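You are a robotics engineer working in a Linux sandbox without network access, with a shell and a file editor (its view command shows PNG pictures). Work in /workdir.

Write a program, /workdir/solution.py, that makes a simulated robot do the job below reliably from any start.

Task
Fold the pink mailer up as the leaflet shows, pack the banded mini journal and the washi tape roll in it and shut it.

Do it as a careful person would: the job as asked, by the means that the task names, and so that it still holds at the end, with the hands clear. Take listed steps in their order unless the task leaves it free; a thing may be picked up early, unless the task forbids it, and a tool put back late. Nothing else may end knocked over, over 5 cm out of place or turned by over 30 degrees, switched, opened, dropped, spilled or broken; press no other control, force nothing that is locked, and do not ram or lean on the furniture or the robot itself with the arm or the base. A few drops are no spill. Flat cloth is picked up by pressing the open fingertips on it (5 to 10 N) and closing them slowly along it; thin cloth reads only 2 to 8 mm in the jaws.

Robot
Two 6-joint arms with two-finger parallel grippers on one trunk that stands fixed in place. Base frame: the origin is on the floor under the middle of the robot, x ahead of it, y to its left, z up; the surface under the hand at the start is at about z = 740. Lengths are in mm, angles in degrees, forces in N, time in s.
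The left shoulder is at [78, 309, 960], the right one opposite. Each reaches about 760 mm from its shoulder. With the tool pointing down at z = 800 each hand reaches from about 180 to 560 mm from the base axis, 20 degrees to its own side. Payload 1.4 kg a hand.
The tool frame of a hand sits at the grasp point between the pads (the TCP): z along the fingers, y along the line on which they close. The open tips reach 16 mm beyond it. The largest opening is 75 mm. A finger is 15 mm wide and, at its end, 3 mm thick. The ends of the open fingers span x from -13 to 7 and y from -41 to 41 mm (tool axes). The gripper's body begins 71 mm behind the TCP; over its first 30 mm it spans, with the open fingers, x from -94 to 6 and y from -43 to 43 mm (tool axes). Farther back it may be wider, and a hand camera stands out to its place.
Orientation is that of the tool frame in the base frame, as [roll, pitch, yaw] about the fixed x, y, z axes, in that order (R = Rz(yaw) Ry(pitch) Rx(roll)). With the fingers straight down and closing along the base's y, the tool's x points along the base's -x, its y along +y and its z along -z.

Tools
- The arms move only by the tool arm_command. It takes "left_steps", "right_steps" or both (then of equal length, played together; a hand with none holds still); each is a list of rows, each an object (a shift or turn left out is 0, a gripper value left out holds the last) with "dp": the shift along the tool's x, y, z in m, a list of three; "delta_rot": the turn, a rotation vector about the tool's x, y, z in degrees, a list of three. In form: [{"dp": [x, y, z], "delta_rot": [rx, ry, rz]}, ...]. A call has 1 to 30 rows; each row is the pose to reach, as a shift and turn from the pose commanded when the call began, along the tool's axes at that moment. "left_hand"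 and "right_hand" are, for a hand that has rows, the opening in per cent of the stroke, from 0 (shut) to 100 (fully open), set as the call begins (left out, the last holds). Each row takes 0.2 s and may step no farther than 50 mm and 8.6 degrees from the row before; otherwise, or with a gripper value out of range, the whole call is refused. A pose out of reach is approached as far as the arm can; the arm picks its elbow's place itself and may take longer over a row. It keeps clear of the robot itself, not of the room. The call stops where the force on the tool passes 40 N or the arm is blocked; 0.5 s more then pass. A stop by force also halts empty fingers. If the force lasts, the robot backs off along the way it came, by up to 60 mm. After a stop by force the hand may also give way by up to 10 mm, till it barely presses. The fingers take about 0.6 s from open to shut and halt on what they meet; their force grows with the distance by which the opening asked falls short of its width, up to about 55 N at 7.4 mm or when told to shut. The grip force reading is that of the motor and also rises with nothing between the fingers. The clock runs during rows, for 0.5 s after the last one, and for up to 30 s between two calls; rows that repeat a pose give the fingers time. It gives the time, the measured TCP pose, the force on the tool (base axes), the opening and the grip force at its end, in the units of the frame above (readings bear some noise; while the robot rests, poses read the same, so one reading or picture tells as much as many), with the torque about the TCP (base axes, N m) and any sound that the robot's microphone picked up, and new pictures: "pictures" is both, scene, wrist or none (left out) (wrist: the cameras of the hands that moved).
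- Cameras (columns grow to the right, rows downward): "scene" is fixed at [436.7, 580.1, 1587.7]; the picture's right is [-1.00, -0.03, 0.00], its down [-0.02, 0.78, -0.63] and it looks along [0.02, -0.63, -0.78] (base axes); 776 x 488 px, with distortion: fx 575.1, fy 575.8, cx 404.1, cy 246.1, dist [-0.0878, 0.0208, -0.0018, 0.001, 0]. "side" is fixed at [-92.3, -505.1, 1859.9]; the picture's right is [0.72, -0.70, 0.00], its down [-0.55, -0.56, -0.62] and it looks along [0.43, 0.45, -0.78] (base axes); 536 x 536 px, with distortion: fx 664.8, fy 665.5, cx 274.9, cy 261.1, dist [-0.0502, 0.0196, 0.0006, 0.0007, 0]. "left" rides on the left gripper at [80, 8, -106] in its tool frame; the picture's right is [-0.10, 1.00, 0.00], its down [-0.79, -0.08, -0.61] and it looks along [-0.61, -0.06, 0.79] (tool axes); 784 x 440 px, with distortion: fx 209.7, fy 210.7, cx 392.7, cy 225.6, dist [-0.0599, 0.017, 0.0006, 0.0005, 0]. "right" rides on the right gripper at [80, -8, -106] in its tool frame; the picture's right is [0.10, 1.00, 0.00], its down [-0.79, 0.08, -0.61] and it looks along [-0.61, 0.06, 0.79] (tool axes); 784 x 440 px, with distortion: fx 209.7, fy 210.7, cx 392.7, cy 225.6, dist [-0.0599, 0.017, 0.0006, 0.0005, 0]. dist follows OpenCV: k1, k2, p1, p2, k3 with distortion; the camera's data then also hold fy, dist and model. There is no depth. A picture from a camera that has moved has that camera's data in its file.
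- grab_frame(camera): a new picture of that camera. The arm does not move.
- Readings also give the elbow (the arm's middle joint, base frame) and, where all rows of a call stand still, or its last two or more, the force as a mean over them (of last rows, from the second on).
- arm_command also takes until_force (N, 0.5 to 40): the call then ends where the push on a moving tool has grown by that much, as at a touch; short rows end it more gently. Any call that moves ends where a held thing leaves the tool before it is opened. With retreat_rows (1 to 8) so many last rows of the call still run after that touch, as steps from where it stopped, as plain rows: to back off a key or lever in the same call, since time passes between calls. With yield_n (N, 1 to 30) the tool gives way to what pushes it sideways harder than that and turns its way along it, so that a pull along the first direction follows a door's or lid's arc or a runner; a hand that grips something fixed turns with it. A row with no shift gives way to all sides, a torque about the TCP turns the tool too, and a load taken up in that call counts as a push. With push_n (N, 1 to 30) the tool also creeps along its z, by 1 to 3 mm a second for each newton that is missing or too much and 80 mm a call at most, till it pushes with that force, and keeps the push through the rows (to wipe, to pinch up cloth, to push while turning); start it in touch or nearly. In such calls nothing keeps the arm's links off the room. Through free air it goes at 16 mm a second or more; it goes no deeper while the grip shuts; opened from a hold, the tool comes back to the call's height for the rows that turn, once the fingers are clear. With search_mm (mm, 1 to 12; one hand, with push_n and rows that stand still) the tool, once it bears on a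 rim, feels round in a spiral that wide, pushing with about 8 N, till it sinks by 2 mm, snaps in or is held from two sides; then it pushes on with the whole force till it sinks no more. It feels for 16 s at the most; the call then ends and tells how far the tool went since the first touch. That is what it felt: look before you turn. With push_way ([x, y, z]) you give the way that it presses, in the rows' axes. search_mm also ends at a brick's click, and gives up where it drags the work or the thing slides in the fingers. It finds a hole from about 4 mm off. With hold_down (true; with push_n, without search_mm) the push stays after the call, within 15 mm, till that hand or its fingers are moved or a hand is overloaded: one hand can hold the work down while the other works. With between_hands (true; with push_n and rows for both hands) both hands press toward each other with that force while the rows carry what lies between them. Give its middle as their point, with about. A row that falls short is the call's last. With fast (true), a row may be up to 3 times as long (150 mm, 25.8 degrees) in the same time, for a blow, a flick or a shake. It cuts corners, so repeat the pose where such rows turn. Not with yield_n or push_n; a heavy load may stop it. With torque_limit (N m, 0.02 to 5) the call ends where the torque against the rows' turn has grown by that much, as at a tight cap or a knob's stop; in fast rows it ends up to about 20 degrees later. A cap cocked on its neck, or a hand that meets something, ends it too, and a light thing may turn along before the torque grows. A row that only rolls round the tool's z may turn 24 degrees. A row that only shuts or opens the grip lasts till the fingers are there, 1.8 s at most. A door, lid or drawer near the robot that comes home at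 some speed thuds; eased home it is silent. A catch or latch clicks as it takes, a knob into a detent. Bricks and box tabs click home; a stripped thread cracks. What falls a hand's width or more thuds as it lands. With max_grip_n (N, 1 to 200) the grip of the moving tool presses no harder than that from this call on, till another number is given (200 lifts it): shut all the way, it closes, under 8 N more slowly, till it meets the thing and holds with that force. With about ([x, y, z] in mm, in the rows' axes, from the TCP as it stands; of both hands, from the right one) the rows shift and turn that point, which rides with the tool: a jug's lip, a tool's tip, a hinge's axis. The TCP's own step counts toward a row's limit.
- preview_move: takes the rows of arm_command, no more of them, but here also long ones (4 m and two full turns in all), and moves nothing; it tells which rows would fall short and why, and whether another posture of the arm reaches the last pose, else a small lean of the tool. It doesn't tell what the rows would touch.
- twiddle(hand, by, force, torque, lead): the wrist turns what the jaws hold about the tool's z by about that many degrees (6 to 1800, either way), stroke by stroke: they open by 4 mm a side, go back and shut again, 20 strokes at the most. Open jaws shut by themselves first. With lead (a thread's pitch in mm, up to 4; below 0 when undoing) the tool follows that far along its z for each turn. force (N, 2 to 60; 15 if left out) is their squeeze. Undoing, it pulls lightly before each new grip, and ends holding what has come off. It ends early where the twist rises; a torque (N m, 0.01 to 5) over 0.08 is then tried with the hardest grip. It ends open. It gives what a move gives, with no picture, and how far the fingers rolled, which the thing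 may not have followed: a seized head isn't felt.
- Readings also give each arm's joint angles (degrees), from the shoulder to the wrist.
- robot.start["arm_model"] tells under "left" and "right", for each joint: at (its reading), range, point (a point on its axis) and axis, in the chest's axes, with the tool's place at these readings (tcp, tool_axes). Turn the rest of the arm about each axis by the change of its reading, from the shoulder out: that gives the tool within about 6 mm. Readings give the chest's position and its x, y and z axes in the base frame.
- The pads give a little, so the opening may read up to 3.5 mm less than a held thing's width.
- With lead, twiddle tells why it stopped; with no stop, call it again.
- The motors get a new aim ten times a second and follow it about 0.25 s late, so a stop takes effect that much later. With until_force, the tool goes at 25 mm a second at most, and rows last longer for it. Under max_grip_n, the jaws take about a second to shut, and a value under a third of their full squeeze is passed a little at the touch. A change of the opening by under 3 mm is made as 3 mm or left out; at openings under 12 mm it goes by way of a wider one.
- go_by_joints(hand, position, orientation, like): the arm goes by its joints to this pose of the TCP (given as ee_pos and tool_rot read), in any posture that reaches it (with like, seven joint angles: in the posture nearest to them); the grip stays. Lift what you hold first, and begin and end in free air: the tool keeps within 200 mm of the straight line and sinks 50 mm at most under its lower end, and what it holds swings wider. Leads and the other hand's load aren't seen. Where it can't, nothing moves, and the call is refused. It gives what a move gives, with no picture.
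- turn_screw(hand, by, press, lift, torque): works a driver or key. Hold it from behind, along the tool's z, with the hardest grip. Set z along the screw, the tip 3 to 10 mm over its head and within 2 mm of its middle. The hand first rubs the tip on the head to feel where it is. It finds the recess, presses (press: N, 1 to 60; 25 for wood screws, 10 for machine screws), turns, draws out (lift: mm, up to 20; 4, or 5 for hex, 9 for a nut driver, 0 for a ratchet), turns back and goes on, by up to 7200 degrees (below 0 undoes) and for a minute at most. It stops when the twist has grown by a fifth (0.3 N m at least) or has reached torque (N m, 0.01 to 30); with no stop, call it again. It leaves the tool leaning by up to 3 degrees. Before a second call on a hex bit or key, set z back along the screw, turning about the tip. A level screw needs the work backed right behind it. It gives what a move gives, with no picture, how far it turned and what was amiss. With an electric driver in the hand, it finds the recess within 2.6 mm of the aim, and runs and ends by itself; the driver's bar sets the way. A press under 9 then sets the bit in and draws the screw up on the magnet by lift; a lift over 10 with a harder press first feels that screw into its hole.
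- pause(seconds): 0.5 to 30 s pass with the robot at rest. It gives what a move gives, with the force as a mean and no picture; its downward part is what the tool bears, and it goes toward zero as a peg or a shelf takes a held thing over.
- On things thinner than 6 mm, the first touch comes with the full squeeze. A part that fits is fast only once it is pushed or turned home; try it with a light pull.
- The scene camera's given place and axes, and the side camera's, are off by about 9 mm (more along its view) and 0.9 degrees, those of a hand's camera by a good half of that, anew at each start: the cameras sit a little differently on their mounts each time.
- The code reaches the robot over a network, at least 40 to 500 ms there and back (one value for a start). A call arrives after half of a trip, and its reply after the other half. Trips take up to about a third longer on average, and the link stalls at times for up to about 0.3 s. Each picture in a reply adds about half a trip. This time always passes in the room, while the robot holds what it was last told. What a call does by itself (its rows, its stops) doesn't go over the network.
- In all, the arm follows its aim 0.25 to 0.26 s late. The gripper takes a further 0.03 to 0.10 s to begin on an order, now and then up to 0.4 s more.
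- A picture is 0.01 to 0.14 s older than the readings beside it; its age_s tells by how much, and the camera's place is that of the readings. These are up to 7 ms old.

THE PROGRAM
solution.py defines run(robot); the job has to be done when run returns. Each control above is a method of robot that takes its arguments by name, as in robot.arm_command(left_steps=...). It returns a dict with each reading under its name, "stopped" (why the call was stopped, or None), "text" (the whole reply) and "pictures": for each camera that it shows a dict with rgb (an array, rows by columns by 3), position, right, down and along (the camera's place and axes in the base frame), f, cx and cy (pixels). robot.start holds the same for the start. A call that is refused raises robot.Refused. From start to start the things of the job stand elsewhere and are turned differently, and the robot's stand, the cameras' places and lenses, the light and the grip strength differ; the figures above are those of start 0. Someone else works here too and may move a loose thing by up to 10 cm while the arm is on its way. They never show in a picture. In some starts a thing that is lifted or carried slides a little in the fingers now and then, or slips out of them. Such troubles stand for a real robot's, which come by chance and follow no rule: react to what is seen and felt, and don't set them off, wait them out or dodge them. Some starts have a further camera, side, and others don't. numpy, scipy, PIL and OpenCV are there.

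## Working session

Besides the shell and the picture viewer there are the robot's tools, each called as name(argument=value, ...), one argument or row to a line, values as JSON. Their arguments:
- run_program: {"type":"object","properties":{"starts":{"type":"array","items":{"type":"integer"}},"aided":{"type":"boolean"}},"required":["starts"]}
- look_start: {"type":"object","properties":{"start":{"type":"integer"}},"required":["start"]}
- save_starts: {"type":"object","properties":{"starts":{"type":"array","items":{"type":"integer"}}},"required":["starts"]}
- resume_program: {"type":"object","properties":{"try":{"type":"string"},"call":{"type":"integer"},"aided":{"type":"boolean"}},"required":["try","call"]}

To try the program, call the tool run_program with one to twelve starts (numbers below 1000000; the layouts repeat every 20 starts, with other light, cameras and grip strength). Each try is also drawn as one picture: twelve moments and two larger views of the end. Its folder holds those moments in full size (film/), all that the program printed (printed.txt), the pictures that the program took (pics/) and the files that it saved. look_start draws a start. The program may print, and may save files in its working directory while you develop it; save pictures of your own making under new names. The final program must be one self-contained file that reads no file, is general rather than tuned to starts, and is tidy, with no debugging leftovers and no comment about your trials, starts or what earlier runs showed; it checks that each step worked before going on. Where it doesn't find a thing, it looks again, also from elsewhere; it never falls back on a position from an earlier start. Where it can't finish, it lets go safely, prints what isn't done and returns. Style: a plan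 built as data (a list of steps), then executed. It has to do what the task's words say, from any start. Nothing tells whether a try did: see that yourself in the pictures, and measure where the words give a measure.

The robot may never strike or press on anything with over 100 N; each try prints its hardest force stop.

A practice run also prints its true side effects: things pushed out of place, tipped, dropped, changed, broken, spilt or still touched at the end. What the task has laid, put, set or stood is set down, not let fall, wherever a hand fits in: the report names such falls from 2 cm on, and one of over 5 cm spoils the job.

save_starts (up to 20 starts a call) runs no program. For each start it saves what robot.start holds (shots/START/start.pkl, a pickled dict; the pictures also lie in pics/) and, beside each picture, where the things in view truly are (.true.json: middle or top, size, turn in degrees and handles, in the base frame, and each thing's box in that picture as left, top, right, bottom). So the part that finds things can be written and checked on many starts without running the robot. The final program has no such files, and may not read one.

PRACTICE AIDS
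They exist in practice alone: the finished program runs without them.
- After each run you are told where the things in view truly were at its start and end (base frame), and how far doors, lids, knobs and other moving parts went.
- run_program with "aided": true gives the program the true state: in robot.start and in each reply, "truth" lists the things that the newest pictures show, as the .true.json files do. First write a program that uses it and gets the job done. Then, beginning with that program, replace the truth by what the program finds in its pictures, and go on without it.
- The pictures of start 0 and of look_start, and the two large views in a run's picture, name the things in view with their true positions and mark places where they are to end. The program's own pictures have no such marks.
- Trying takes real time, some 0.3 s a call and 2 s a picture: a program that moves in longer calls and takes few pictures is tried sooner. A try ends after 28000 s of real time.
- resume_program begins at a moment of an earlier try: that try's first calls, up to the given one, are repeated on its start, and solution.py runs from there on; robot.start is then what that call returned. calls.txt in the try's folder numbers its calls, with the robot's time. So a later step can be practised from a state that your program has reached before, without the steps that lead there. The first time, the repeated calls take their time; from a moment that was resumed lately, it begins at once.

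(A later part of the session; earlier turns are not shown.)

```bash
cd /workdir; cat src/a_core.py
```

```text
from itertools import product

import cv2
import numpy as np
from scipy.linalg import block_diag
from scipy.optimize import least_squares
from scipy.spatial import cKDTree
from scipy.spatial.transform import Rotation

TABLE = 740.0
HANDS = ('left', 'right')
SIDE = {'left': -1, 'right': 1}
OTHER = {'left': 'right', 'right': 'left'}


class Trouble(Exception):
    """A step did not go as it should."""


# ---------------------------------------------------------------- frames

def rot(x=0.0, y=0.0, z=0.0):
    """Rigid motion that turns by a rotation vector in degrees."""
    T = np.eye(4)
    T[:3, :3] = cv2.Rodrigues(np.radians([x, y, z]))[0]
    return T


def shift(x=0.0, y=0.0, z=0.0):
    T = np.eye(4)
    T[:3, 3] = x, y, z
    return T


def turn_of(T):
    return np.degrees(Rotation.from_matrix(T[..., :3, :3]).as_rotvec())


def nudged(T, step):
    """T shifted by step[:3] and turned about its own origin by step[3:], both along the outer axes."""
    return shift(*(T[:3, 3] + step[:3])) @ rot(*step[3:]) @ shift(*-T[:3, 3]) @ T


def gap(A, B):
    """The step that nudges A onto B."""
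    return np.r_[B[:3, 3] - A[:3, 3], turn_of(B[:3, :3] @ A[:3, :3].T)]


def apply(T, points):
    return np.asarray(points, float) @ T[:3, :3].T + T[:3, 3]


def on_table(x, y, yaw):
    return shift(x, y, TABLE) @ rot(z=yaw)


def place_of(T):
    return np.array([T[0, 3], T[1, 3], np.degrees(np.arctan2(T[1, 0], T[0, 0]))])


def sin(degrees):
    return np.sin(np.radians(degrees))


def cos(degrees):
    return np.cos(np.radians(degrees))


inv = np.linalg.inv


# ---------------------------------------------------------------- the arms

DOWN = np.diag([-1.0, 1, -1, 1])
JOINT_LOW = np.array([-148, -88, 2, -88, 2, -118.0])
JOINT_HIGH = np.array([173, 118, 175, 88, 178, 118.0])
JOINT_REST = np.array([0, 0, 90, 90, 90, 0.0])
STIFFNESS = np.array([80, 80, 80, 10, 10, 10.0]) * 1000
FLEX = np.array([0.05, 0.05, 0.05, 0.43, 0.6, 0.43]) / 1000
PIVOTS = np.array([[60, 0, 919.1], [80, 0, 960], [80, 0, 1224], [325, 0, 1284], [325, 0, 1210], [325, 0, 1210]])
TCP_AT_REST = np.array([281, 0, 1043.7])
WRIST = np.array([-44, 0, -166.3])
TIP = np.array([7.0, 0, 16])
BEAM = np.array([[-100, -400, 805], [160, 400, 890]])
STROKE = 75.0


def forward(hand, q):
    """Tool pose at joint angles q, with each joint's pivot and axis."""
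    s = -SIDE[hand]
    axes = np.array([[0, 0, -s], [0, 1, 0], [0, 1, 0], [0, 1, 0], [s, 0, 0], [0, 0, s]], float)
    T, pivots, turned = np.eye(4), [], []
    for pivot, axis, angle in zip(PIVOTS + [0, 300 * s, 0], axes, q - JOINT_REST):
        pivots.append(apply(T, pivot))
        turned.append(T[:3, :3] @ axis)
        T = T @ shift(*pivot) @ rot(*axis * angle) @ shift(*-pivot)
    return T @ shift(*TCP_AT_REST + [0, 300 * s, 0]) @ DOWN, np.array(pivots), np.array(turned)


def inverse(hand, T):
    """Joint angles for tool poses T, and the reach that the arm has to spare there."""
    s = -SIDE[hand]
    R = T[..., :3, :3]
    wrist = T[..., :3, 3] + R @ WRIST - [60, 300 * s, 960]
    swing = np.arctan2(wrist[..., 1], wrist[..., 0])
    c, n = np.cos(swing)[..., None], np.sin(swing)[..., None]
    Q = R @ DOWN[:3, :3]
    out, across = c * Q[..., 0, :] + n * Q[..., 1, :], c * Q[..., 1, :] - n * Q[..., 0, :]
    pitch = np.arctan2(out[..., 2], Q[..., 2, 2])
    x = np.hypot(wrist[..., 0], wrist[..., 1]) - 20 + 74 * np.sin(pitch)
    z = wrist[..., 2] + 74 * np.cos(pitch)
    upper, fore, span = 264, np.hypot(245, 60), np.hypot(x, z)
    bend = np.arccos(np.clip((span ** 2 - upper ** 2 - fore ** 2) / (2 * upper * fore), -1, 1))
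    shoulder = np.arctan2(x, z) - np.arctan2(fore * np.sin(bend), upper + fore * np.cos(bend))
    elbow = bend + np.arctan2(60, 245)
    q = [-s * swing, shoulder, elbow, pitch - shoulder - elbow + np.pi,
         np.pi / 2 - s * np.arcsin(np.clip(across[..., 2], -1, 1)), s * np.arctan2(across[..., 0], across[..., 1])]
    return np.degrees(np.stack(q, -1)), upper + fore - span


def joint_torques(hand, q, push):
    """The torques in N mm with which the joints exert the wrench push, and those that the arm's weight puts on them."""
    T, pivots, axes = forward(hand, q)
    weights = ((12, pivots[1:3].mean(0), 2), (8.3, pivots[2:4].mean(0), 3), (8, pivots[4], 4), (6, apply(T, [-44, 0, -90]), 6))
    moments = sum(np.cross(at - pivots, [0, 0, -weight]) * (np.arange(6) < joints)[:, None] for weight, at, joints in weights)
    return np.sum(axes * (np.cross(T[:3, 3] - pivots, push[:3]) + push[3:]), 1), np.sum(axes * moments, 1)


def hand_shape(width):
    """The gripper, its camera and the wrist as balls (x, y, z, radius) in the tool frame."""
    balls = []
    for z, back, thick in ((14, -2, 3), (7, -11, 4), (0, -20, 5), (-11, -35, 8), (-22, -50, 12), (-33, -98, 15), (-48, -98, 20)):
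        r = thick / 2
        for x in np.linspace(back + r, 7 - r, 2 + int((7 - back) / 12)):
            balls += [(x, s * (width / 2 + r), z - r + 2, r) for s in (-1, 1)]
    balls += [(x, y, -86, 16) for x in np.linspace(-80, -8, 4) for y in np.linspace(-29, 29, 4)]
    balls += [(x, 0, -120, 8) for x in (5, 20, 35, 50, 65)]
    return np.array(balls + [(86, 0, -118, 19), (-44, 0, -125, 34), (-44, 0, -166, 42)])


def arm_shape(hand, q, width):
    T, pivots, axes = forward(hand, q)
    balls = hand_shape(width)
    balls[:, :3] = apply(T, balls[:, :3])
    motor = [np.r_[pivots[4] + axes[4] * -SIDE[hand] * k, 36] for k in (35, 65)]
    forearm = [np.r_[pivots[3] + (pivots[2] - pivots[3]) * k, 40] for k in np.linspace(0, 1, 6)]
    return np.vstack([balls, motor, forearm])


def off_beam(points):
    return np.linalg.norm(np.maximum(0, np.maximum(BEAM[0] - points, points - BEAM[1])), axis=-1)


def leeway(hand, poses):
    """How easily an arm takes all these poses, in degrees or the like; below zero it can't."""
    poses = np.asarray(poses)
    q, spare = inverse(hand, poses)
    balls = hand_shape(40)[-25:]
    points = np.einsum('...ij,kj->...ki', poses[..., :3, :3], balls[:, :3]) + poses[..., None, :3, 3]
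    return min((q - JOINT_LOW).min(), (JOINT_HIGH - q).min(), spare.min() / 2, (off_beam(points) - balls[:, 3]).min() / 3)


class Arm:
    """What is known of one arm: its calibration, its last command and its last readings."""

    def __init__(self, hand, reply):
        self.hand = hand
        self.calibrate(np.zeros(18))
        self.lag = np.zeros(6)
        self.read(reply)
        self.forget()
        self.command[:3, :3] = DOWN[:3, :3]

    def calibrate(self, errors):
        """errors: of the arm's foot, of its joints' zeros and of its camera's mount, six of each."""
        foot = shift(*PIVOTS[0] - [0, 300 * SIDE[self.hand], 0])
        self.errors, self.zero = errors, errors[6:12]
        self.foot, self.mount = nudged(foot, errors[:6]) @ inv(foot), nudged(np.eye(4), errors[12:])

    def read(self, reply):
        self.reading = shift(*reply[self.hand + '_ee_pos'])
        self.reading[:3, :3] = Rotation.from_euler('xyz', reply[self.hand + '_tool_rot'], degrees=True).as_matrix()
        self.q = inverse(self.hand, self.reading)[0]
        self.width = reply[self.hand + '_width']
        self.force = np.array(reply[self.hand + '_contact_force'])

    def forget(self):
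        """Take the place where the arm stands as its command."""
        self.push = np.zeros(6)
        self.command, self.aim = self.reading.copy(), self.pose

    def bend(self, q, push):
        exerted, weight = joint_torques(self.hand, q, push)
        return self.zero + FLEX * (weight - exerted)

    def place(self, q, push=np.zeros(6)):
        """Where the tool truly is when the joints read q."""
        return self.foot @ forward(self.hand, q + self.bend(q, push))[0]

    def joints(self, T, push=np.zeros(6)):
        """What the joints read when the tool truly is at T."""
        q = inverse(self.hand, inv(self.foot) @ T)[0]
        return q - self.bend(q, push)

    @property
    def pose(self):
        return self.place(self.q, self.push)

    def order(self, aim, push):
        """The command under which the soft joints hold the tool at aim while it exerts the wrench push."""
        q = self.joints(aim, push)
        q = q + np.degrees(joint_torques(self.hand, q, push)[0] / STIFFNESS) + self.lag
        return forward(self.hand, np.clip(q, JOINT_LOW, JOINT_HIGH))[0]


def pushing(T, force, at=TIP):
    """A waypoint where the tool exerts force (base axes) at its point at."""
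    force = np.asarray(force, float)
    return T, np.r_[force, np.cross(T[:3, :3] @ at, force)]


class Rig:
    """Moves the two arms in true base coordinates."""

    def __init__(self, robot):
        self.robot = robot
        self.reply = robot.start
        self.arms = {hand: Arm(hand, robot.start) for hand in HANDS}

    def __getitem__(self, hand):
        return self.arms[hand]

    def take(self, reply):
        self.reply = reply
        for arm in self.arms.values():
            arm.read(reply)

    def wait(self, seconds):
        self.take(self.robot.pause(seconds=seconds))

    def rows(self, paths, speed, spin):
        """Cut the paths, which have equally many waypoints, into rows (command, aim, push) that keep time."""
        rows = {hand: [(self[hand].command, self[hand].aim, self[hand].push)] for hand in paths}
        for points in zip(*paths.values()):
            legs, count = {}, 1
            for hand, point in zip(paths, points):
                command, aim, push = rows[hand][-1]
                goal, wrench = point if isinstance(point, tuple) else (point, np.zeros(6))
                step, pace = gap(aim, goal), gap(command, self[hand].order(goal, wrench))
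                count = max(np.linalg.norm(step[:3]) / (0.2 * speed), np.linalg.norm(step[3:]) / (0.2 * spin),
                            np.linalg.norm(pace[:3]) / min(40, 8 + 0.2 * speed), np.linalg.norm(pace[3:]) / 7, count)
                legs[hand] = aim, step, push, wrench, gap(self[hand].order(aim, push), command)
            for k in np.linspace(0, 1, int(np.ceil(count)) + 1)[1:]:
                for hand, (aim, step, push, wrench, slack) in legs.items():
                    T, w = nudged(aim, step * k), push + (wrench - push) * k
                    rows[hand].append((nudged(self[hand].order(T, w), slack * (1 - k)), T, w))
        return {hand: part[1:] for hand, part in rows.items()}

    def move(self, paths, speed=100, spin=30, dwell=0, width=None, **options):
        """Follow waypoints {hand: [pose or pushing(...)]} in straight lines; True if nothing stopped the arms."""
        longest = max(map(len, paths.values()))
        rows = self.rows({hand: path + path[-1:] * (longest - len(path)) for hand, path in paths.items()}, speed, spin)
        count = max(map(len, rows.values()))
        for hand, part in rows.items():
            rows[hand] = part + part[-1:] * dwell
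            if width is not None:
                options[hand + '_hand'] = float(np.clip(width / STROKE * 100, 0, 100))
        for first in range(0, count + dwell, 30):
            for hand, part in rows.items():
                steps = [inv(self[hand].command) @ row[0] for row in part[first:first + 30]]
                options[hand + '_steps'] = [{'dp': (D[:3, 3] / 1000).tolist(), 'delta_rot': turn_of(D).tolist()} for D in steps]
            self.take(self.robot.arm_command(**options))
            for hand, part in rows.items():
                self[hand].command, self[hand].aim, self[hand].push = part[first:first + 30][-1]
            if self.reply['stopped'] or 'out of reach' in self.reply['text']:
                self.recover(rows)
                return False
        return True

    def recover(self, moved):
        """After a stop all commands lapse: a hand that stood pressing presses again."""
        lapsed = [arm for arm in self.arms.values() if self.reply['stopped'] or arm.hand in moved]
        pressing = {arm.hand: [(arm.aim, arm.push)] for arm in lapsed if arm.hand not in moved and arm.push.any()}
        for arm in lapsed:
            arm.forget()
        if pressing:
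            reply = self.reply
            self.move(pressing, speed=60)
            self.reply = reply

    def learn_lag(self, hand, gain=0.8):
        arm = self[hand]
        miss = arm.joints(arm.aim, arm.push) - arm.q
        arm.lag = np.clip(arm.lag + gain * miss, -5, 5)
        return np.linalg.norm(apply(arm.pose, TIP) - apply(arm.aim, TIP))

    def settle(self, hand, within=1.5):
        """In free air, bring the fingertips to where they are aimed."""
        for _ in range(3):
            if self.learn_lag(hand) < within:
                break
            self.move({hand: [self[hand].aim]})

    def clearance(self, hand, path, things):
        """At each of the joint angles in path, the room that the arm has from things, the table, the beam and the other arm."""
        other = self[OTHER[hand]]
        far, room = arm_shape(other.hand, inverse(other.hand, other.pose)[0], other.width), []
        for q in path:
            balls = arm_shape(hand, q, self[hand].width)
            at, radius = balls[:, :3], balls[:, 3]
            between = np.linalg.norm(at[:, None] - far[:, :3], axis=2) - far[:, 3] - 15
            room.append(np.min([things.query(at)[0], at[:, 2] - TABLE - 5, off_beam(at), between.min(1)] - radius, 1))
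        return np.array(room)

    def route(self, hand, goal, things):
        """Joint angles along a way to goal that keeps clear, or at least as clear as its ends are."""
        start, things, out = self[hand].aim, cKDTree(things), -SIDE[hand]
        ends = [inverse(hand, T)[0] for T in (start, goal)]
        first, last = self.clearance(hand, ends, things) - 2

        def detours(T):
            moves = [(0, 0, 0), (0, 0, 35), -45 * T[:3, 2], (0, 50 * out, 35), (0, 0, 80), (0, 90 * out, 60), (30, 0, 140),
                     (-50, 60 * out, 120), (20, 140 * out, 120), (0, 60 * out, 220)]
            return [(np.abs(m).sum(), inverse(hand, shift(*m) @ T)[0]) for m in moves if not any(m) or leeway(hand, [shift(*m) @ T]) > 0]

        best = None
        for (_, a), (_, b) in sorted(product(detours(start), detours(goal)), key=lambda pair: pair[0][0] + pair[1][0]):
            knots = ends[0], a, b, ends[1]
            path = [q for p, r in zip(knots, knots[1:]) for q in np.linspace(p, r, 1 + int(np.ceil(np.abs(r - p).max() / 3)))[1:]]
            path = path or ends[1:]
            gone = np.cumsum(np.abs(np.diff([ends[0]] + path, axis=0)).max(1))[:, None]
            wanted = np.minimum(18, np.minimum(first + gone / 2, last + (gone[-1] - gone) / 2))
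            lack = (wanted - self.clearance(hand, path, things)).max()
            if best is None or lack < best[0]:
                best = lack, path
            if lack <= 0:
                break
        (best[0] > 0 or min(*first, *last) < 0) and print('  route lack %.0f' % best[0], first + 2, last + 2)  #dev
        return best[1]

    def travel(self, goals, things, width=None):
        """Take the hands through free air to the poses {hand: pose}."""
        paths = {}
        for hand, goal in goals.items():
            if leeway(hand, [goal]) < -4:
                raise Trouble('the %s hand cannot reach its place' % hand)
            path = [forward(hand, q)[0] for q in self.route(hand, goal, things)]
            paths[hand], last = [], self[hand].aim
            for T, following in zip(path, path[1:] + [None]):
                step = None if following is None else gap(last, following)
                if step is None or np.linalg.norm(step[:3]) > 38 or np.linalg.norm(step[3:]) > 7:
                    paths[hand].append(T)
                    last = T
        if not self.move(paths, speed=200, spin=36, width=width):
            raise Trouble('an arm was stopped on its way')
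        for hand in goals:
            self.learn_lag(hand)
```

```bash
cd /workdir; cat src/b_model.py; cat src/d_skills.py; cat src/dev.py; cat go.sh mk.sh
```

```text
# ---------------------------------------------------------------- the mailer
# Its frame: origin in the middle of the floor, x to the right, y toward the lid.
# A panel's frame: x along its crease, y away from it, z out of its inner face.

CARD = 2.1


def crease(x, y, heading):
    return shift(x, y) @ rot(z=heading - 90)


def mirrored(half):
    return half + [(-x, y) for x, y in half[::-1]]


def panel_table():
    """name: (parent, crease in the parent's frame, outline)"""
    ear = [(3.5, 0), (3.5, 45), (6.5, 48), (39.5, 48), (54.5, 22), (56, 0)]
    wing = [(3.5, 0), (6.5, 13), (16.5, 28), (32.5, 41), (45.5, 49.5), (75.5, 49.5), (92.5, 0)]
    table = {
        'floor': (None, shift(z=CARD / 2), mirrored([(88.3, -51.5), (88.3, 51.5)])),
        'front': ('floor', crease(0, -51.5, -90), mirrored([(85, 0), (85, 57.5), (10, 57.5), (7, 50.5), (2, 47.7)])),
        'back': ('floor', crease(0, 51.5, 90), mirrored([(85, 0), (85, 58)])),
        'lid': ('back', crease(0, 58, 90), mirrored([(77, 0), (77, 100)])),
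        'flap': ('lid', crease(0, 100, 90), mirrored([(73, 0), (73, 31.5), (70.3, 41.5), (63, 48.8), (53, 51.5)]))}
    for side, s in SIDE.items():
        out = 90 - 90 * s
        table.update({
            side + ' front ear': ('front', crease(-85 * s, 0, 180 - out), [(s * x, y) for x, y in ear]),
            side + ' back ear': ('back', crease(85 * s, 0, out), [(-s * x, y) for x, y in ear]),
            side + ' wing': ('lid', crease(77 * s, 0, out), [(-s * x, y) for x, y in wing]),
            side + ' outer': ('floor', crease(88.3 * s, 0, out), mirrored([(53, 0), (53, 57.9)])),
            side + ' top': (side + ' outer', crease(0, 57.9, 90), mirrored([(49, 0), (49, 6.9)])),
            side + ' inner': (side + ' top', crease(0, 6.9, 90), mirrored([(49, 0), (45.5, 56.9), (8.5, 56.9), (8.5, 59.9)]))})
    return table


PANELS = panel_table()
CREASES = [name for name in PANELS if name != 'floor']


def dots_on(outline, step=7):
    outline = np.array(outline, np.float32)
    grid = np.mgrid[-90:91:step, -52:101:step].reshape(2, -1).T
    inside = [p for p in grid if cv2.pointPolygonTest(outline, (float(p[0]), float(p[1])), False) > 0]
    rim = [p for a, b in zip(outline, np.roll(outline, 1, 0)) for p in np.linspace(a, b, 2 + int(np.linalg.norm(b - a) / step))]
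    dots = np.array(inside + rim)
    return np.c_[dots, np.zeros(len(dots))]


CORNERS = {name: np.c_[outline, np.zeros(len(outline))] for name, (_, _, outline) in PANELS.items()}
DOTS = {name: dots_on(outline) for name, (_, _, outline) in PANELS.items()}


class Mailer:
    """Where the mailer lies and how far each crease is folded."""

    def __init__(self, frame, angles=None):
        self.frame = frame
        self.angles = dict(angles or dict.fromkeys(CREASES, 0.0))

    def folded(self, changes):
        return Mailer(self.frame, {**self.angles, **changes})

    def placed(self, x, y, yaw, pitch=0, roll=0, lift=0):
        """The same mailer at a stance: its lowest corner is lift above the table."""
        box = Mailer(rot(z=yaw) @ rot(y=roll) @ rot(x=pitch), self.angles)
        box.frame = shift(x, y, TABLE + CARD / 2 + lift - box.corners()[:, 2].min()) @ box.frame
        return box

    def stance(self):
        pitch, roll, yaw = Rotation.from_matrix(self.frame[:3, :3]).as_euler('xyz', degrees=True)
        return np.array([*self.frame[:2, 3], yaw, pitch, roll, self.corners()[:, 2].min() - TABLE - CARD / 2])

    def toward(self, other, share):
        angles = {name: angle + share * (other.angles[name] - angle) for name, angle in self.angles.items()}
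        return Mailer(self.frame, angles).placed(*self.stance() + share * (other.stance() - self.stance()))

    def hinge(self, name):
        """The frame that a panel would have with its own crease flat."""
        parent, place, _ = PANELS[name]
        return (self.frame if parent is None else self.panel(parent)) @ place

    def panel(self, name):
        return self.hinge(name) @ rot(x=self.angles.get(name, 0))

    def panels(self):
        frames = {None: self.frame}
        for name, (parent, place, _) in PANELS.items():
            frames[name] = frames[parent] @ place @ rot(x=self.angles.get(name, 0))
        return frames

    def dots(self, table=DOTS):
        frames = self.panels()
        return np.vstack([apply(frames[name], table[name]) for name in PANELS])

    def corners(self):
        return self.dots(CORNERS)


def upright(angle, lean, camera):
    """Tool turn in a crease's frame: the fingers lie in the plane at angle about the crease, the wrist
    leans toward the camera's side by lean, and that side is +x or -x."""
    T = np.eye(4)
    T[:3, 2] = -camera * sin(lean), -cos(lean), 0
    T[:3, 0] = camera * cos(lean), -sin(lean), 0
    T[:3, 1] = np.cross(T[:3, 2], T[:3, 0])
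    return rot(x=angle) @ T


def tip_at(point, turn, across=0.0):
    """Tool pose with a fingertip, across off the tool's middle, at point."""
    return shift(*point) @ turn @ shift(*-(TIP + [0, across, 0]))


def polar(along, radius, angle):
    return np.array([along, radius * cos(angle), radius * sin(angle)])


# ---------------------------------------------------------------- handling the card

TRAIL = 100


def leaning(hand, heading, lean, spin=0):
    """Tool turn in the mailer's frame: the wrist leans to the front (heading 0) or to the hand's own side (90);
    the camera is on that side, turned further by spin."""
    return rot(z=heading * SIDE[hand]) @ rot(x=lean) @ rot(z=90 + spin * SIDE[hand]) @ DOWN


def back_off(T, distance):
    return T @ shift(z=-distance)


def down(force):
    return np.array([0, 0, -force])


def flap_grip(side, lean, ahead=25, depth=20):
    """A grip on a side's inner wall, ahead of its middle, with the camera to the front."""
    return side + ' inner', tip_at((SIDE[side] * ahead, 56.9 - depth, 0), upright(0, lean, SIDE[side]))


def ear_grip(side, wall, lean, height=32, depth=20):
    """A grip on an ear, from its free end, with the camera toward the wall's foot."""
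    top = SIDE[side] * (1 if wall == 'front' else -1)
    return '%s %s ear' % (side, wall), tip_at((top * height, 48 - depth, 0), upright(0, -lean, -top))


def wing_grip(side, lean=70):
    """A grip on a wing, from above, with the camera over the lid."""
    top = -SIDE[side]
    return side + ' wing', tip_at((top * 56, 22, 0), upright(0, lean, top))


class Job:
    def __init__(self, robot):
        self.rig = Rig(robot)
        self.box = None
        self.grips = {}

    def reach(self, hand, pose, width=None):
        self.rig.travel({hand: pose}, self.box.dots(), width)

    def go(self, hand, *waypoints, **options):
        return self.rig.move({hand: list(waypoints)}, **options)

    def view_pose(self, hand):
        s = SIDE[hand]
        return on_table(*place_of(self.box.frame)) @ tip_at((190 * s, -20, 150), rot(y=10 * s) @ rot(z=90) @ DOWN)

    def park(self, *hands):
        for hand in hands:
            self.reach(hand, self.view_pose(hand))

    def regrip(self):
        """Note anew how the hands hold the mailer, as it is now known to stand."""
        self.grips = {hand: (name, inv(self.box.panel(name)) @ self.rig[hand].pose) for hand, (name, _) in self.grips.items()}

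    def bring(self, *goals, press=0, speed=110, spin=30):
        """Take the mailer through these states with the hands that hold it."""
        paths = {hand: [] for hand in self.grips}
        for goal in goals:
            ends = [gap(self.box.panel(name) @ grip, goal.panel(name) @ grip) for name, grip in self.grips.values()]
            count = 1 + int(max(max(np.linalg.norm(step[:3]) / 40, np.linalg.norm(step[3:]) / 11) for step in ends))
            for share in np.linspace(0, 1, count + 1)[1:]:
                state = self.box.toward(goal, share)
                for hand, (name, grip) in self.grips.items():
                    paths[hand].append(pushing(state.panel(name) @ grip, down(press)))
            self.box = goal
        return self.rig.move(paths, speed=speed, spin=spin)

    def bite(self, hand, name, grip, width, skew=0, run_up=45):
        """Come in along a panel, or askew to it, and close the jaws on it."""
        bitten = self.box.folded({name: self.box.angles[name] + skew})
        T = bitten.panel(name) @ grip
        opened = shift(*self.box.panel(name)[:3, 2] * -37 * sin(skew)) @ T
        self.reach(hand, back_off(opened, run_up), width)
        self.rig.settle(hand)
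        self.go(hand, opened, speed=50)
        self.peek('in', hand)  #dev
        self.go(hand, opened, T, width=0, max_grip_n=200, dwell=3, speed=40)
        self.box, self.grips[hand] = bitten, (name, grip)
        self.peek('bitten', hand)  #dev

    def let_go(self, hand, width=30, distance=45):
        T = self.rig[hand].aim
        self.go(hand, T, T, back_off(T, distance), width=width, speed=70)
        self.grips.pop(hand, None)

    def hold(self, hand, x, y, heading=45, lean=35, spin=0, force=20, brace=(0, 0)):
        """Pin the floor down with the shut fingers; the wrist leans to the front (heading 0) or to its side (90)."""
        def pose(height):
            return self.box.frame @ tip_at((x, y, CARD + height), leaning(hand, heading, lean, spin))

        self.reach(hand, pose(45), 0)
        self.go(hand, pose(10), speed=70)
        self.rig.settle(hand, 2)
        self.go(hand, pose(-2), self.bearing_down(hand, pose(0), force, brace), speed=14)
        self.peek('hold', hand)  #dev

    def bearing_down(self, hand, T, force, brace=(0, 0)):
        """A waypoint that presses down; far out, where the arm is soft, it leans outward a little."""
        outward = T[:3, 3] - [60, -300 * SIDE[hand], T[2, 3]]
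        for slant in np.arange(0, 0.21, 0.04):
            push = self.box.frame[:3, :3] @ (*brace, -force) + outward / np.linalg.norm(outward) * slant * force
            trail = np.linalg.norm(gap(T, self.rig[hand].order(*pushing(T, push)))[:3])
            if trail < TRAIL:
                break
        return pushing(T, push * min(1, TRAIL / trail))

    def unhold(self, hand):
        T = self.rig[hand].aim
        self.go(hand, shift(z=3) @ T, shift(z=60) @ T, speed=70)

    def flap_angle(self, side):
        return self.box.angles[side + ' top'] + self.box.angles[side + ' inner']

    def scoop(self, hand, lean=18, width=44, ahead=25):
        """Take hold of a flat side flap: one pad bears against its edge, lifts it and slides in under it."""
        s, radius, start = SIDE[hand], 60.4, self.flap_angle(hand)
        C = Mailer(self.box.frame).hinge(hand + ' inner') @ shift(y=-3.5)

        def finger(point, force=(0, 0, 0), slope=83, width=width):
            pad = TIP - [0, s * width / 2, 0]
            turn = rot(z=-s * np.interp(slope, [55, 75], [0, 12])) @ upright(slope, lean, s)
            return pushing(C @ tip_at(point, turn, pad[1]), C[:3, :3] @ force, pad)

        def bearing(angle, slope, sunk, thrust, width=width):
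            spring = 1.2 + 130 * np.radians(min(angle, 11 + 0.45 * angle)) / radius
            force = polar(0, spring if thrust else 1, angle + 90) - polar(0, thrust, angle)
            return finger(polar(s * ahead, radius, angle) - polar(0, sunk, slope), force, slope, width)

        edge = polar(s * ahead, radius, 0) - (0, 0, 2)
        self.reach(hand, finger(edge + (0, 6, 37))[0], width)
        self.go(hand, finger(edge + (0, 6, 10)), speed=50)
        self.rig.settle(hand, 1)
        self.go(hand, finger(edge + (0, 6, -1)), finger(edge + (0, 6, 0), down(4)),
                finger(edge, (0, -4.4, -4)), finger(edge, (0, -11, -4)), speed=14)
        free = self.rig[hand].lag.copy()
        self.go(hand, bearing(9, 83, 2, 8), bearing(18, 80, 2, 8), bearing(26, 72, 2, 8), speed=40)
        for row in ((30, 56, 4, 7), (36, 48, 12, 5), (44, 48, 20, 2), (50, 52, 22, 0)):
            self.peek('scoop', hand)  #dev
            self.rig.learn_lag(hand, 0.5)
            self.go(hand, bearing(*row), speed=50)
        self.peek('scooped', hand)  #dev
        self.rig.learn_lag(hand, 0.7)
        self.go(hand, bearing(50, 52, 22, 0, 22), width=22)
        self.box = self.box.folded({hand + ' top': 26, hand + ' inner': 26})
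        name, grip = self.grips[hand] = flap_grip(hand, lean, ahead)
        self.go(hand, self.box.panel(name) @ grip, width=0, max_grip_n=200, dwell=3)
        self.peek('bitten', hand)  #dev
        self.rig[hand].lag = free
        assert self.rig[hand].width > 1

    def poke_ear(self, hand, wall, radius=33, height=12, goal=170, force=1.5):
        """Sweep an ear round its upright crease with the shut fingers."""
        s, t, name = SIDE[hand], 1 if wall == 'back' else -1, '%s %s ear' % (hand, wall)
        turns = {'back': ((95, 40, 30), (42, 42, 42), (-97, -80, -85)), 'front': ((78, 80, 105), (44, 42, 35), (5 * s - 5, -35, -75))}[wall]
        C, arm = self.box.hinge(name), self.rig[hand]

        def finger(angle, radius=radius, force=0):
            point = apply(C, polar(-s * t * height, radius, angle) - polar(0, 5, angle + 90))
            point[2] = max(point[2], TABLE + 12)
            turn = rot(z=place_of(self.box.frame)[2]) @ leaning(hand, *[np.interp(angle, [20, 115, 165], pair) for pair in turns])
            return pushing(tip_at(point, turn) @ shift(x=4), C[:3, :3] @ polar(0, force, angle + 90))

        self.reach(hand, back_off(finger(-40, 50)[0], 40), 0)
        self.go(hand, finger(-40, 50), speed=60)
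        self.rig.settle(hand, 2)
        free = arm.lag.copy()
        for angle in (0, 20, 40, 60, 85, 110, 135, 155, goal):
            self.go(hand, finger(angle, force=force), speed=60)
            p = apply(inv(C) @ arm.pose, TIP - [4, 0, 0]); angle in (20, 135, goal) and self.peek('a%.0f h%.0f r%.0f a%.0f' % (angle, abs(p[0]), np.hypot(*p[1:]), np.degrees(np.arctan2(p[2], p[1]))), hand)  #dev
            self.rig.learn_lag(hand, 0.6)
        self.rig.wait(15)
        arm.lag = free
        self.go(hand, *[finger(a) for a in (140, 110, 85, 65)], finger(50, 45), back_off(finger(45, 55)[0], 40), speed=70)
        self.box = self.box.folded({name: 90})

    def raise_flap(self, hand):
        """Break the three creases of a side flap, leading it by its inner wall."""
        def flap(foot, bend):
            return self.box.folded({hand + ' outer': foot, hand + ' top': bend / 2, hand + ' inner': bend / 2})

        free = self.rig[hand].lag.copy()
        for foot, bend in ((2, 88), (62, 30)):
            self.bring(flap(foot, bend))
            self.rig.settle(hand, 3)
            self.peek('raised', hand)  #dev
        self.rig[hand].lag = free
        self.bring(flap(30, 38))
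        self.let_go(hand)

    def roll_flap(self, hand, lean=30, ahead=12):
        """Push a raised side flap over the ears with one finger while the other backs it, then squeeze its tab home."""
        s, C, arm = SIDE[hand], self.box.hinge(hand + ' outer'), self.rig[hand]

        def jaws(out, up, slope, width, force=(0, 0)):
            pad = TIP + [0, s * width / 2, 0]
            T = C @ tip_at((s * ahead, out, up), upright(slope, lean, s), pad[1])
            return pushing(T, C[:3, :3] @ (0, *force), pad)

        self.reach(hand, jaws(105, 60, 55, 48)[0], 48)
        self.rig.settle(hand, 2)
        free = arm.lag.copy()
        for points, width in (([(72, 55, 55, 48), (50, 66, 52, 48, (-1, 0)), (20, 74, 48, 48, (-2, 0))], 48),
                              ([(-8, 76, 45, 48, (-2, 0)), (-29, 70, 45, 48, (-2, -1))], 48),
                              ([(-39, 61, 60, 48, (-1, -3))], 48), ([(-43, 51, 70, 48, (0, -3))], 48), ([(-44, 41, 75, 48, (0, -3))], 48),
                              ([(-33, 30, 80, 36, (0, -3))], 36), ([(-21, 25, 86, 24, (0, -2))], 24), ([(-8, 25, 90, 9, (0, -2))] * 4, 0)):
            self.go(hand, *[jaws(*p) for p in points], speed=50, width=width, max_grip_n=25)
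            self.peek('roll', hand)  #dev
            self.rig.learn_lag(hand, 0.5)
        self.box = self.box.folded({hand + part: 90 for part in (' outer', ' top', ' inner', ' front ear', ' back ear')})

    def stay(self, hand, back=89):
        """Hold the back wall upright, and the mailer down, by a wing."""
        name, grip = wing_grip(hand)
        upright_box = self.box.folded({'back': back})
        T = upright_box.panel(name) @ grip
        opened = shift(*apply(self.box.panel(name) @ grip, TIP) - apply(T, TIP)) @ T
        self.reach(hand, back_off(opened, 55), 55)
        self.rig.settle(hand)
        self.go(hand, opened, speed=60)
        self.peek('in', hand)  #dev
        self.go(hand, opened, width=0, max_grip_n=200, dwell=4)
        self.peek('bitten', hand)  #dev
        self.go(hand, T, speed=40)
        self.rig.settle(hand)
        self.go(hand, pushing(T, down(8)), speed=30)
        self.box, self.grips[hand] = upright_box, (name, grip)
        self.peek('stay', hand)  #dev


# ---------------------------------------------------------------- development only
import pickle, os
np.set_printoptions(precision=1, suppress=True, linewidth=200)
ERR0=pickle.load(open('/workdir/err0.pkl','rb'))
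def things(r):
    t=r.get('truth')
    if isinstance(t,dict): t=t.get('things',t)
    return {x['name']:x for x in t or []}
def tname(n):
    return 'pink mailer '+{'front':'front wall','back':'back wall','lid':'lid','flap':'tuck flap'}.get(n,n.replace('wing','lid wing').replace('outer','outer wall').replace('inner','inner wall').replace('top','wall top'))
def short(n): return ''.join(w[0] for w in n.split()) if ' ' in n else n
def true_box(t,box):
    from scipy.optimize import least_squares
    known=[n for n in CREASES if tname(n) in t]; ang={n:t[tname(n)]['now'] if n in known else box.angles[n] for n in CREASES}
    free=[n for n in CREASES if n not in known]
    def make(x): return Mailer(nudged(box.frame,x[:6]),{**ang,**{n:ang[n]+v for n,v in zip(free,x[6:])}})
    def res(x):
        M=make(x); P=M.panels(); r=[0.02*x]
        if 'pink mailer' in t: r.append(apply(M.frame,[0,0,1.5])-t['pink mailer']['centre'])
        for n in known:
            c=t[tname(n)]; H=P[n]; p=np.array(c['pivot'])-H[:3,3]-1.5*M.frame[:3,2]; ax=np.array(c['axis'])
            r+=[(p@H[:3,1:3])*0.7,60*np.cross(ax,H[:3,0])]
        return np.concatenate(r)
    return make(least_squares(res,np.zeros(6+len(free)),diff_step=None,x_scale=1).x),known
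class Spy:
    """counts calls, logs replies"""
    Refused=Exception
    def __init__(s,robot,n=0): s.r=robot; s.n=n; s.start=robot.start; s.log=[]; s.Refused=robot.Refused
    def __getattr__(s,k):
        def f(**a):
            r=getattr(s.r,k)(**a); s.n+=1; s.log.append((s.n,k,r))
            if r.get('stopped'): print(s.n,'STOP',r['stopped'][:70])
            for l in r['text'].split('\n'):
                if 'out of reach' in l or 'sound' in l or 'heard' in l: print(s.n,'!!',l[:150])
            return r
        return f
class DevJob(Job):
    def __init__(s,robot,state=None):
        Job.__init__(s,Spy(robot))
        if state:
            d=pickle.load(open('/workdir/runs/%s/st_%d.pkl'%state,'rb')); s.rig.robot.n=state[1]
            for h in HANDS: s.rig[h].__dict__.update(d[h])
            s.box=Mailer(d['frame'],d['angles']); s.__dict__.update(d['more'])
            for h in HANDS:
                if 'errors' not in d[h]:
                    a=s.rig[h]; q=inverse(h,a.aim)[0]-a.zero; a.calibrate(ERR0[h]); a.aim=a.place(q,a.push)
        else:
            t=things(robot.start)['pink mailer']; s.box=Mailer(on_table(*t['centre'][:2],t['yaw']))
            for h in HANDS: s.rig[h].calibrate(ERR0[h]); s.rig[h].aim=s.rig[h].pose
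    def mark(s,tag=''):
        n=s.rig.robot.n; d={h:s.rig[h].__dict__ for h in HANDS}
        d.update(frame=s.box.frame,angles=s.box.angles,more={k:v for k,v in s.__dict__.items() if k not in ('rig','box','seen','truth')})
        pickle.dump(d,open('st_%d.pkl'%n,'wb')); print('MARK',n,tag)
    def peek(s,tag='',hand=None,cam='scene',update=False,all=None):
        t={}
        for c in cam.split(): t.update(things(s.rig.robot.grab_frame(camera=c)))
        M,known=true_box(t,s.box); o=['%s%s%.0f'%(short(n),'=' if n in known else '~',M.angles[n]) for n in (all or CREASES) if all or abs(M.angles[n]-s.box.angles[n])>=2.5]
        d=gap(np.eye(4),inv(s.box.frame)@M.frame); s.seen=M; s.truth=t
        if np.abs(d).max()>=1.5: o.append('moved %s'%d.round().astype(int))
        if update: s.box=M
        for h in (hand or '').split():
            a=s.rig[h]; R=s.box.frame[:3,:3].T
            o.append('| err %s F %s w %.1f'%(R@(apply(a.pose,TIP)-apply(a.aim,TIP)),R@a.force,a.width))
        print(s.rig.robot.n,tag,' '.join(o))
    def show(s): print('   ',s.box.stance().round().astype(int),' '.join('%s=%.0f'%(short(n),a) for n,a in s.box.angles.items() if abs(a)>2))
    def look(s,*a,cam='scene',**k): s.peek('look',cam=cam,update=True); s.regrip()
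    def dump(s): pickle.dump(s.rig.robot.log,open('log.pkl','wb'))
def play(robot,steps,state=None,first=None,last=None):
    j=DevJob(robot,state); names=[n for n,_ in steps]
    i0=names.index(first) if first else 0; i1=names.index(last)+1 if last else len(steps)
    for n,f in steps[i0:i1]:
        f(j); j.look(); j.mark(n); j.show()
#!/bin/sh
# go.sh eN.py TRY CALL first [last]
cd /workdir; cat $1 > e.py
if [ "$2" = "-" ]; then st=None; else st="('$2',$3)"; fi
echo "def run(robot): play(robot,STEPS,$st,'$4'${5:+,'$5'})" >> e.py; ./mk.sh e.py
#!/bin/sh
cd /workdir; cat src/a_core.py src/b_model.py src/d_skills.py src/dev.py $1 > solution.py; python3 -c "import solution"
```

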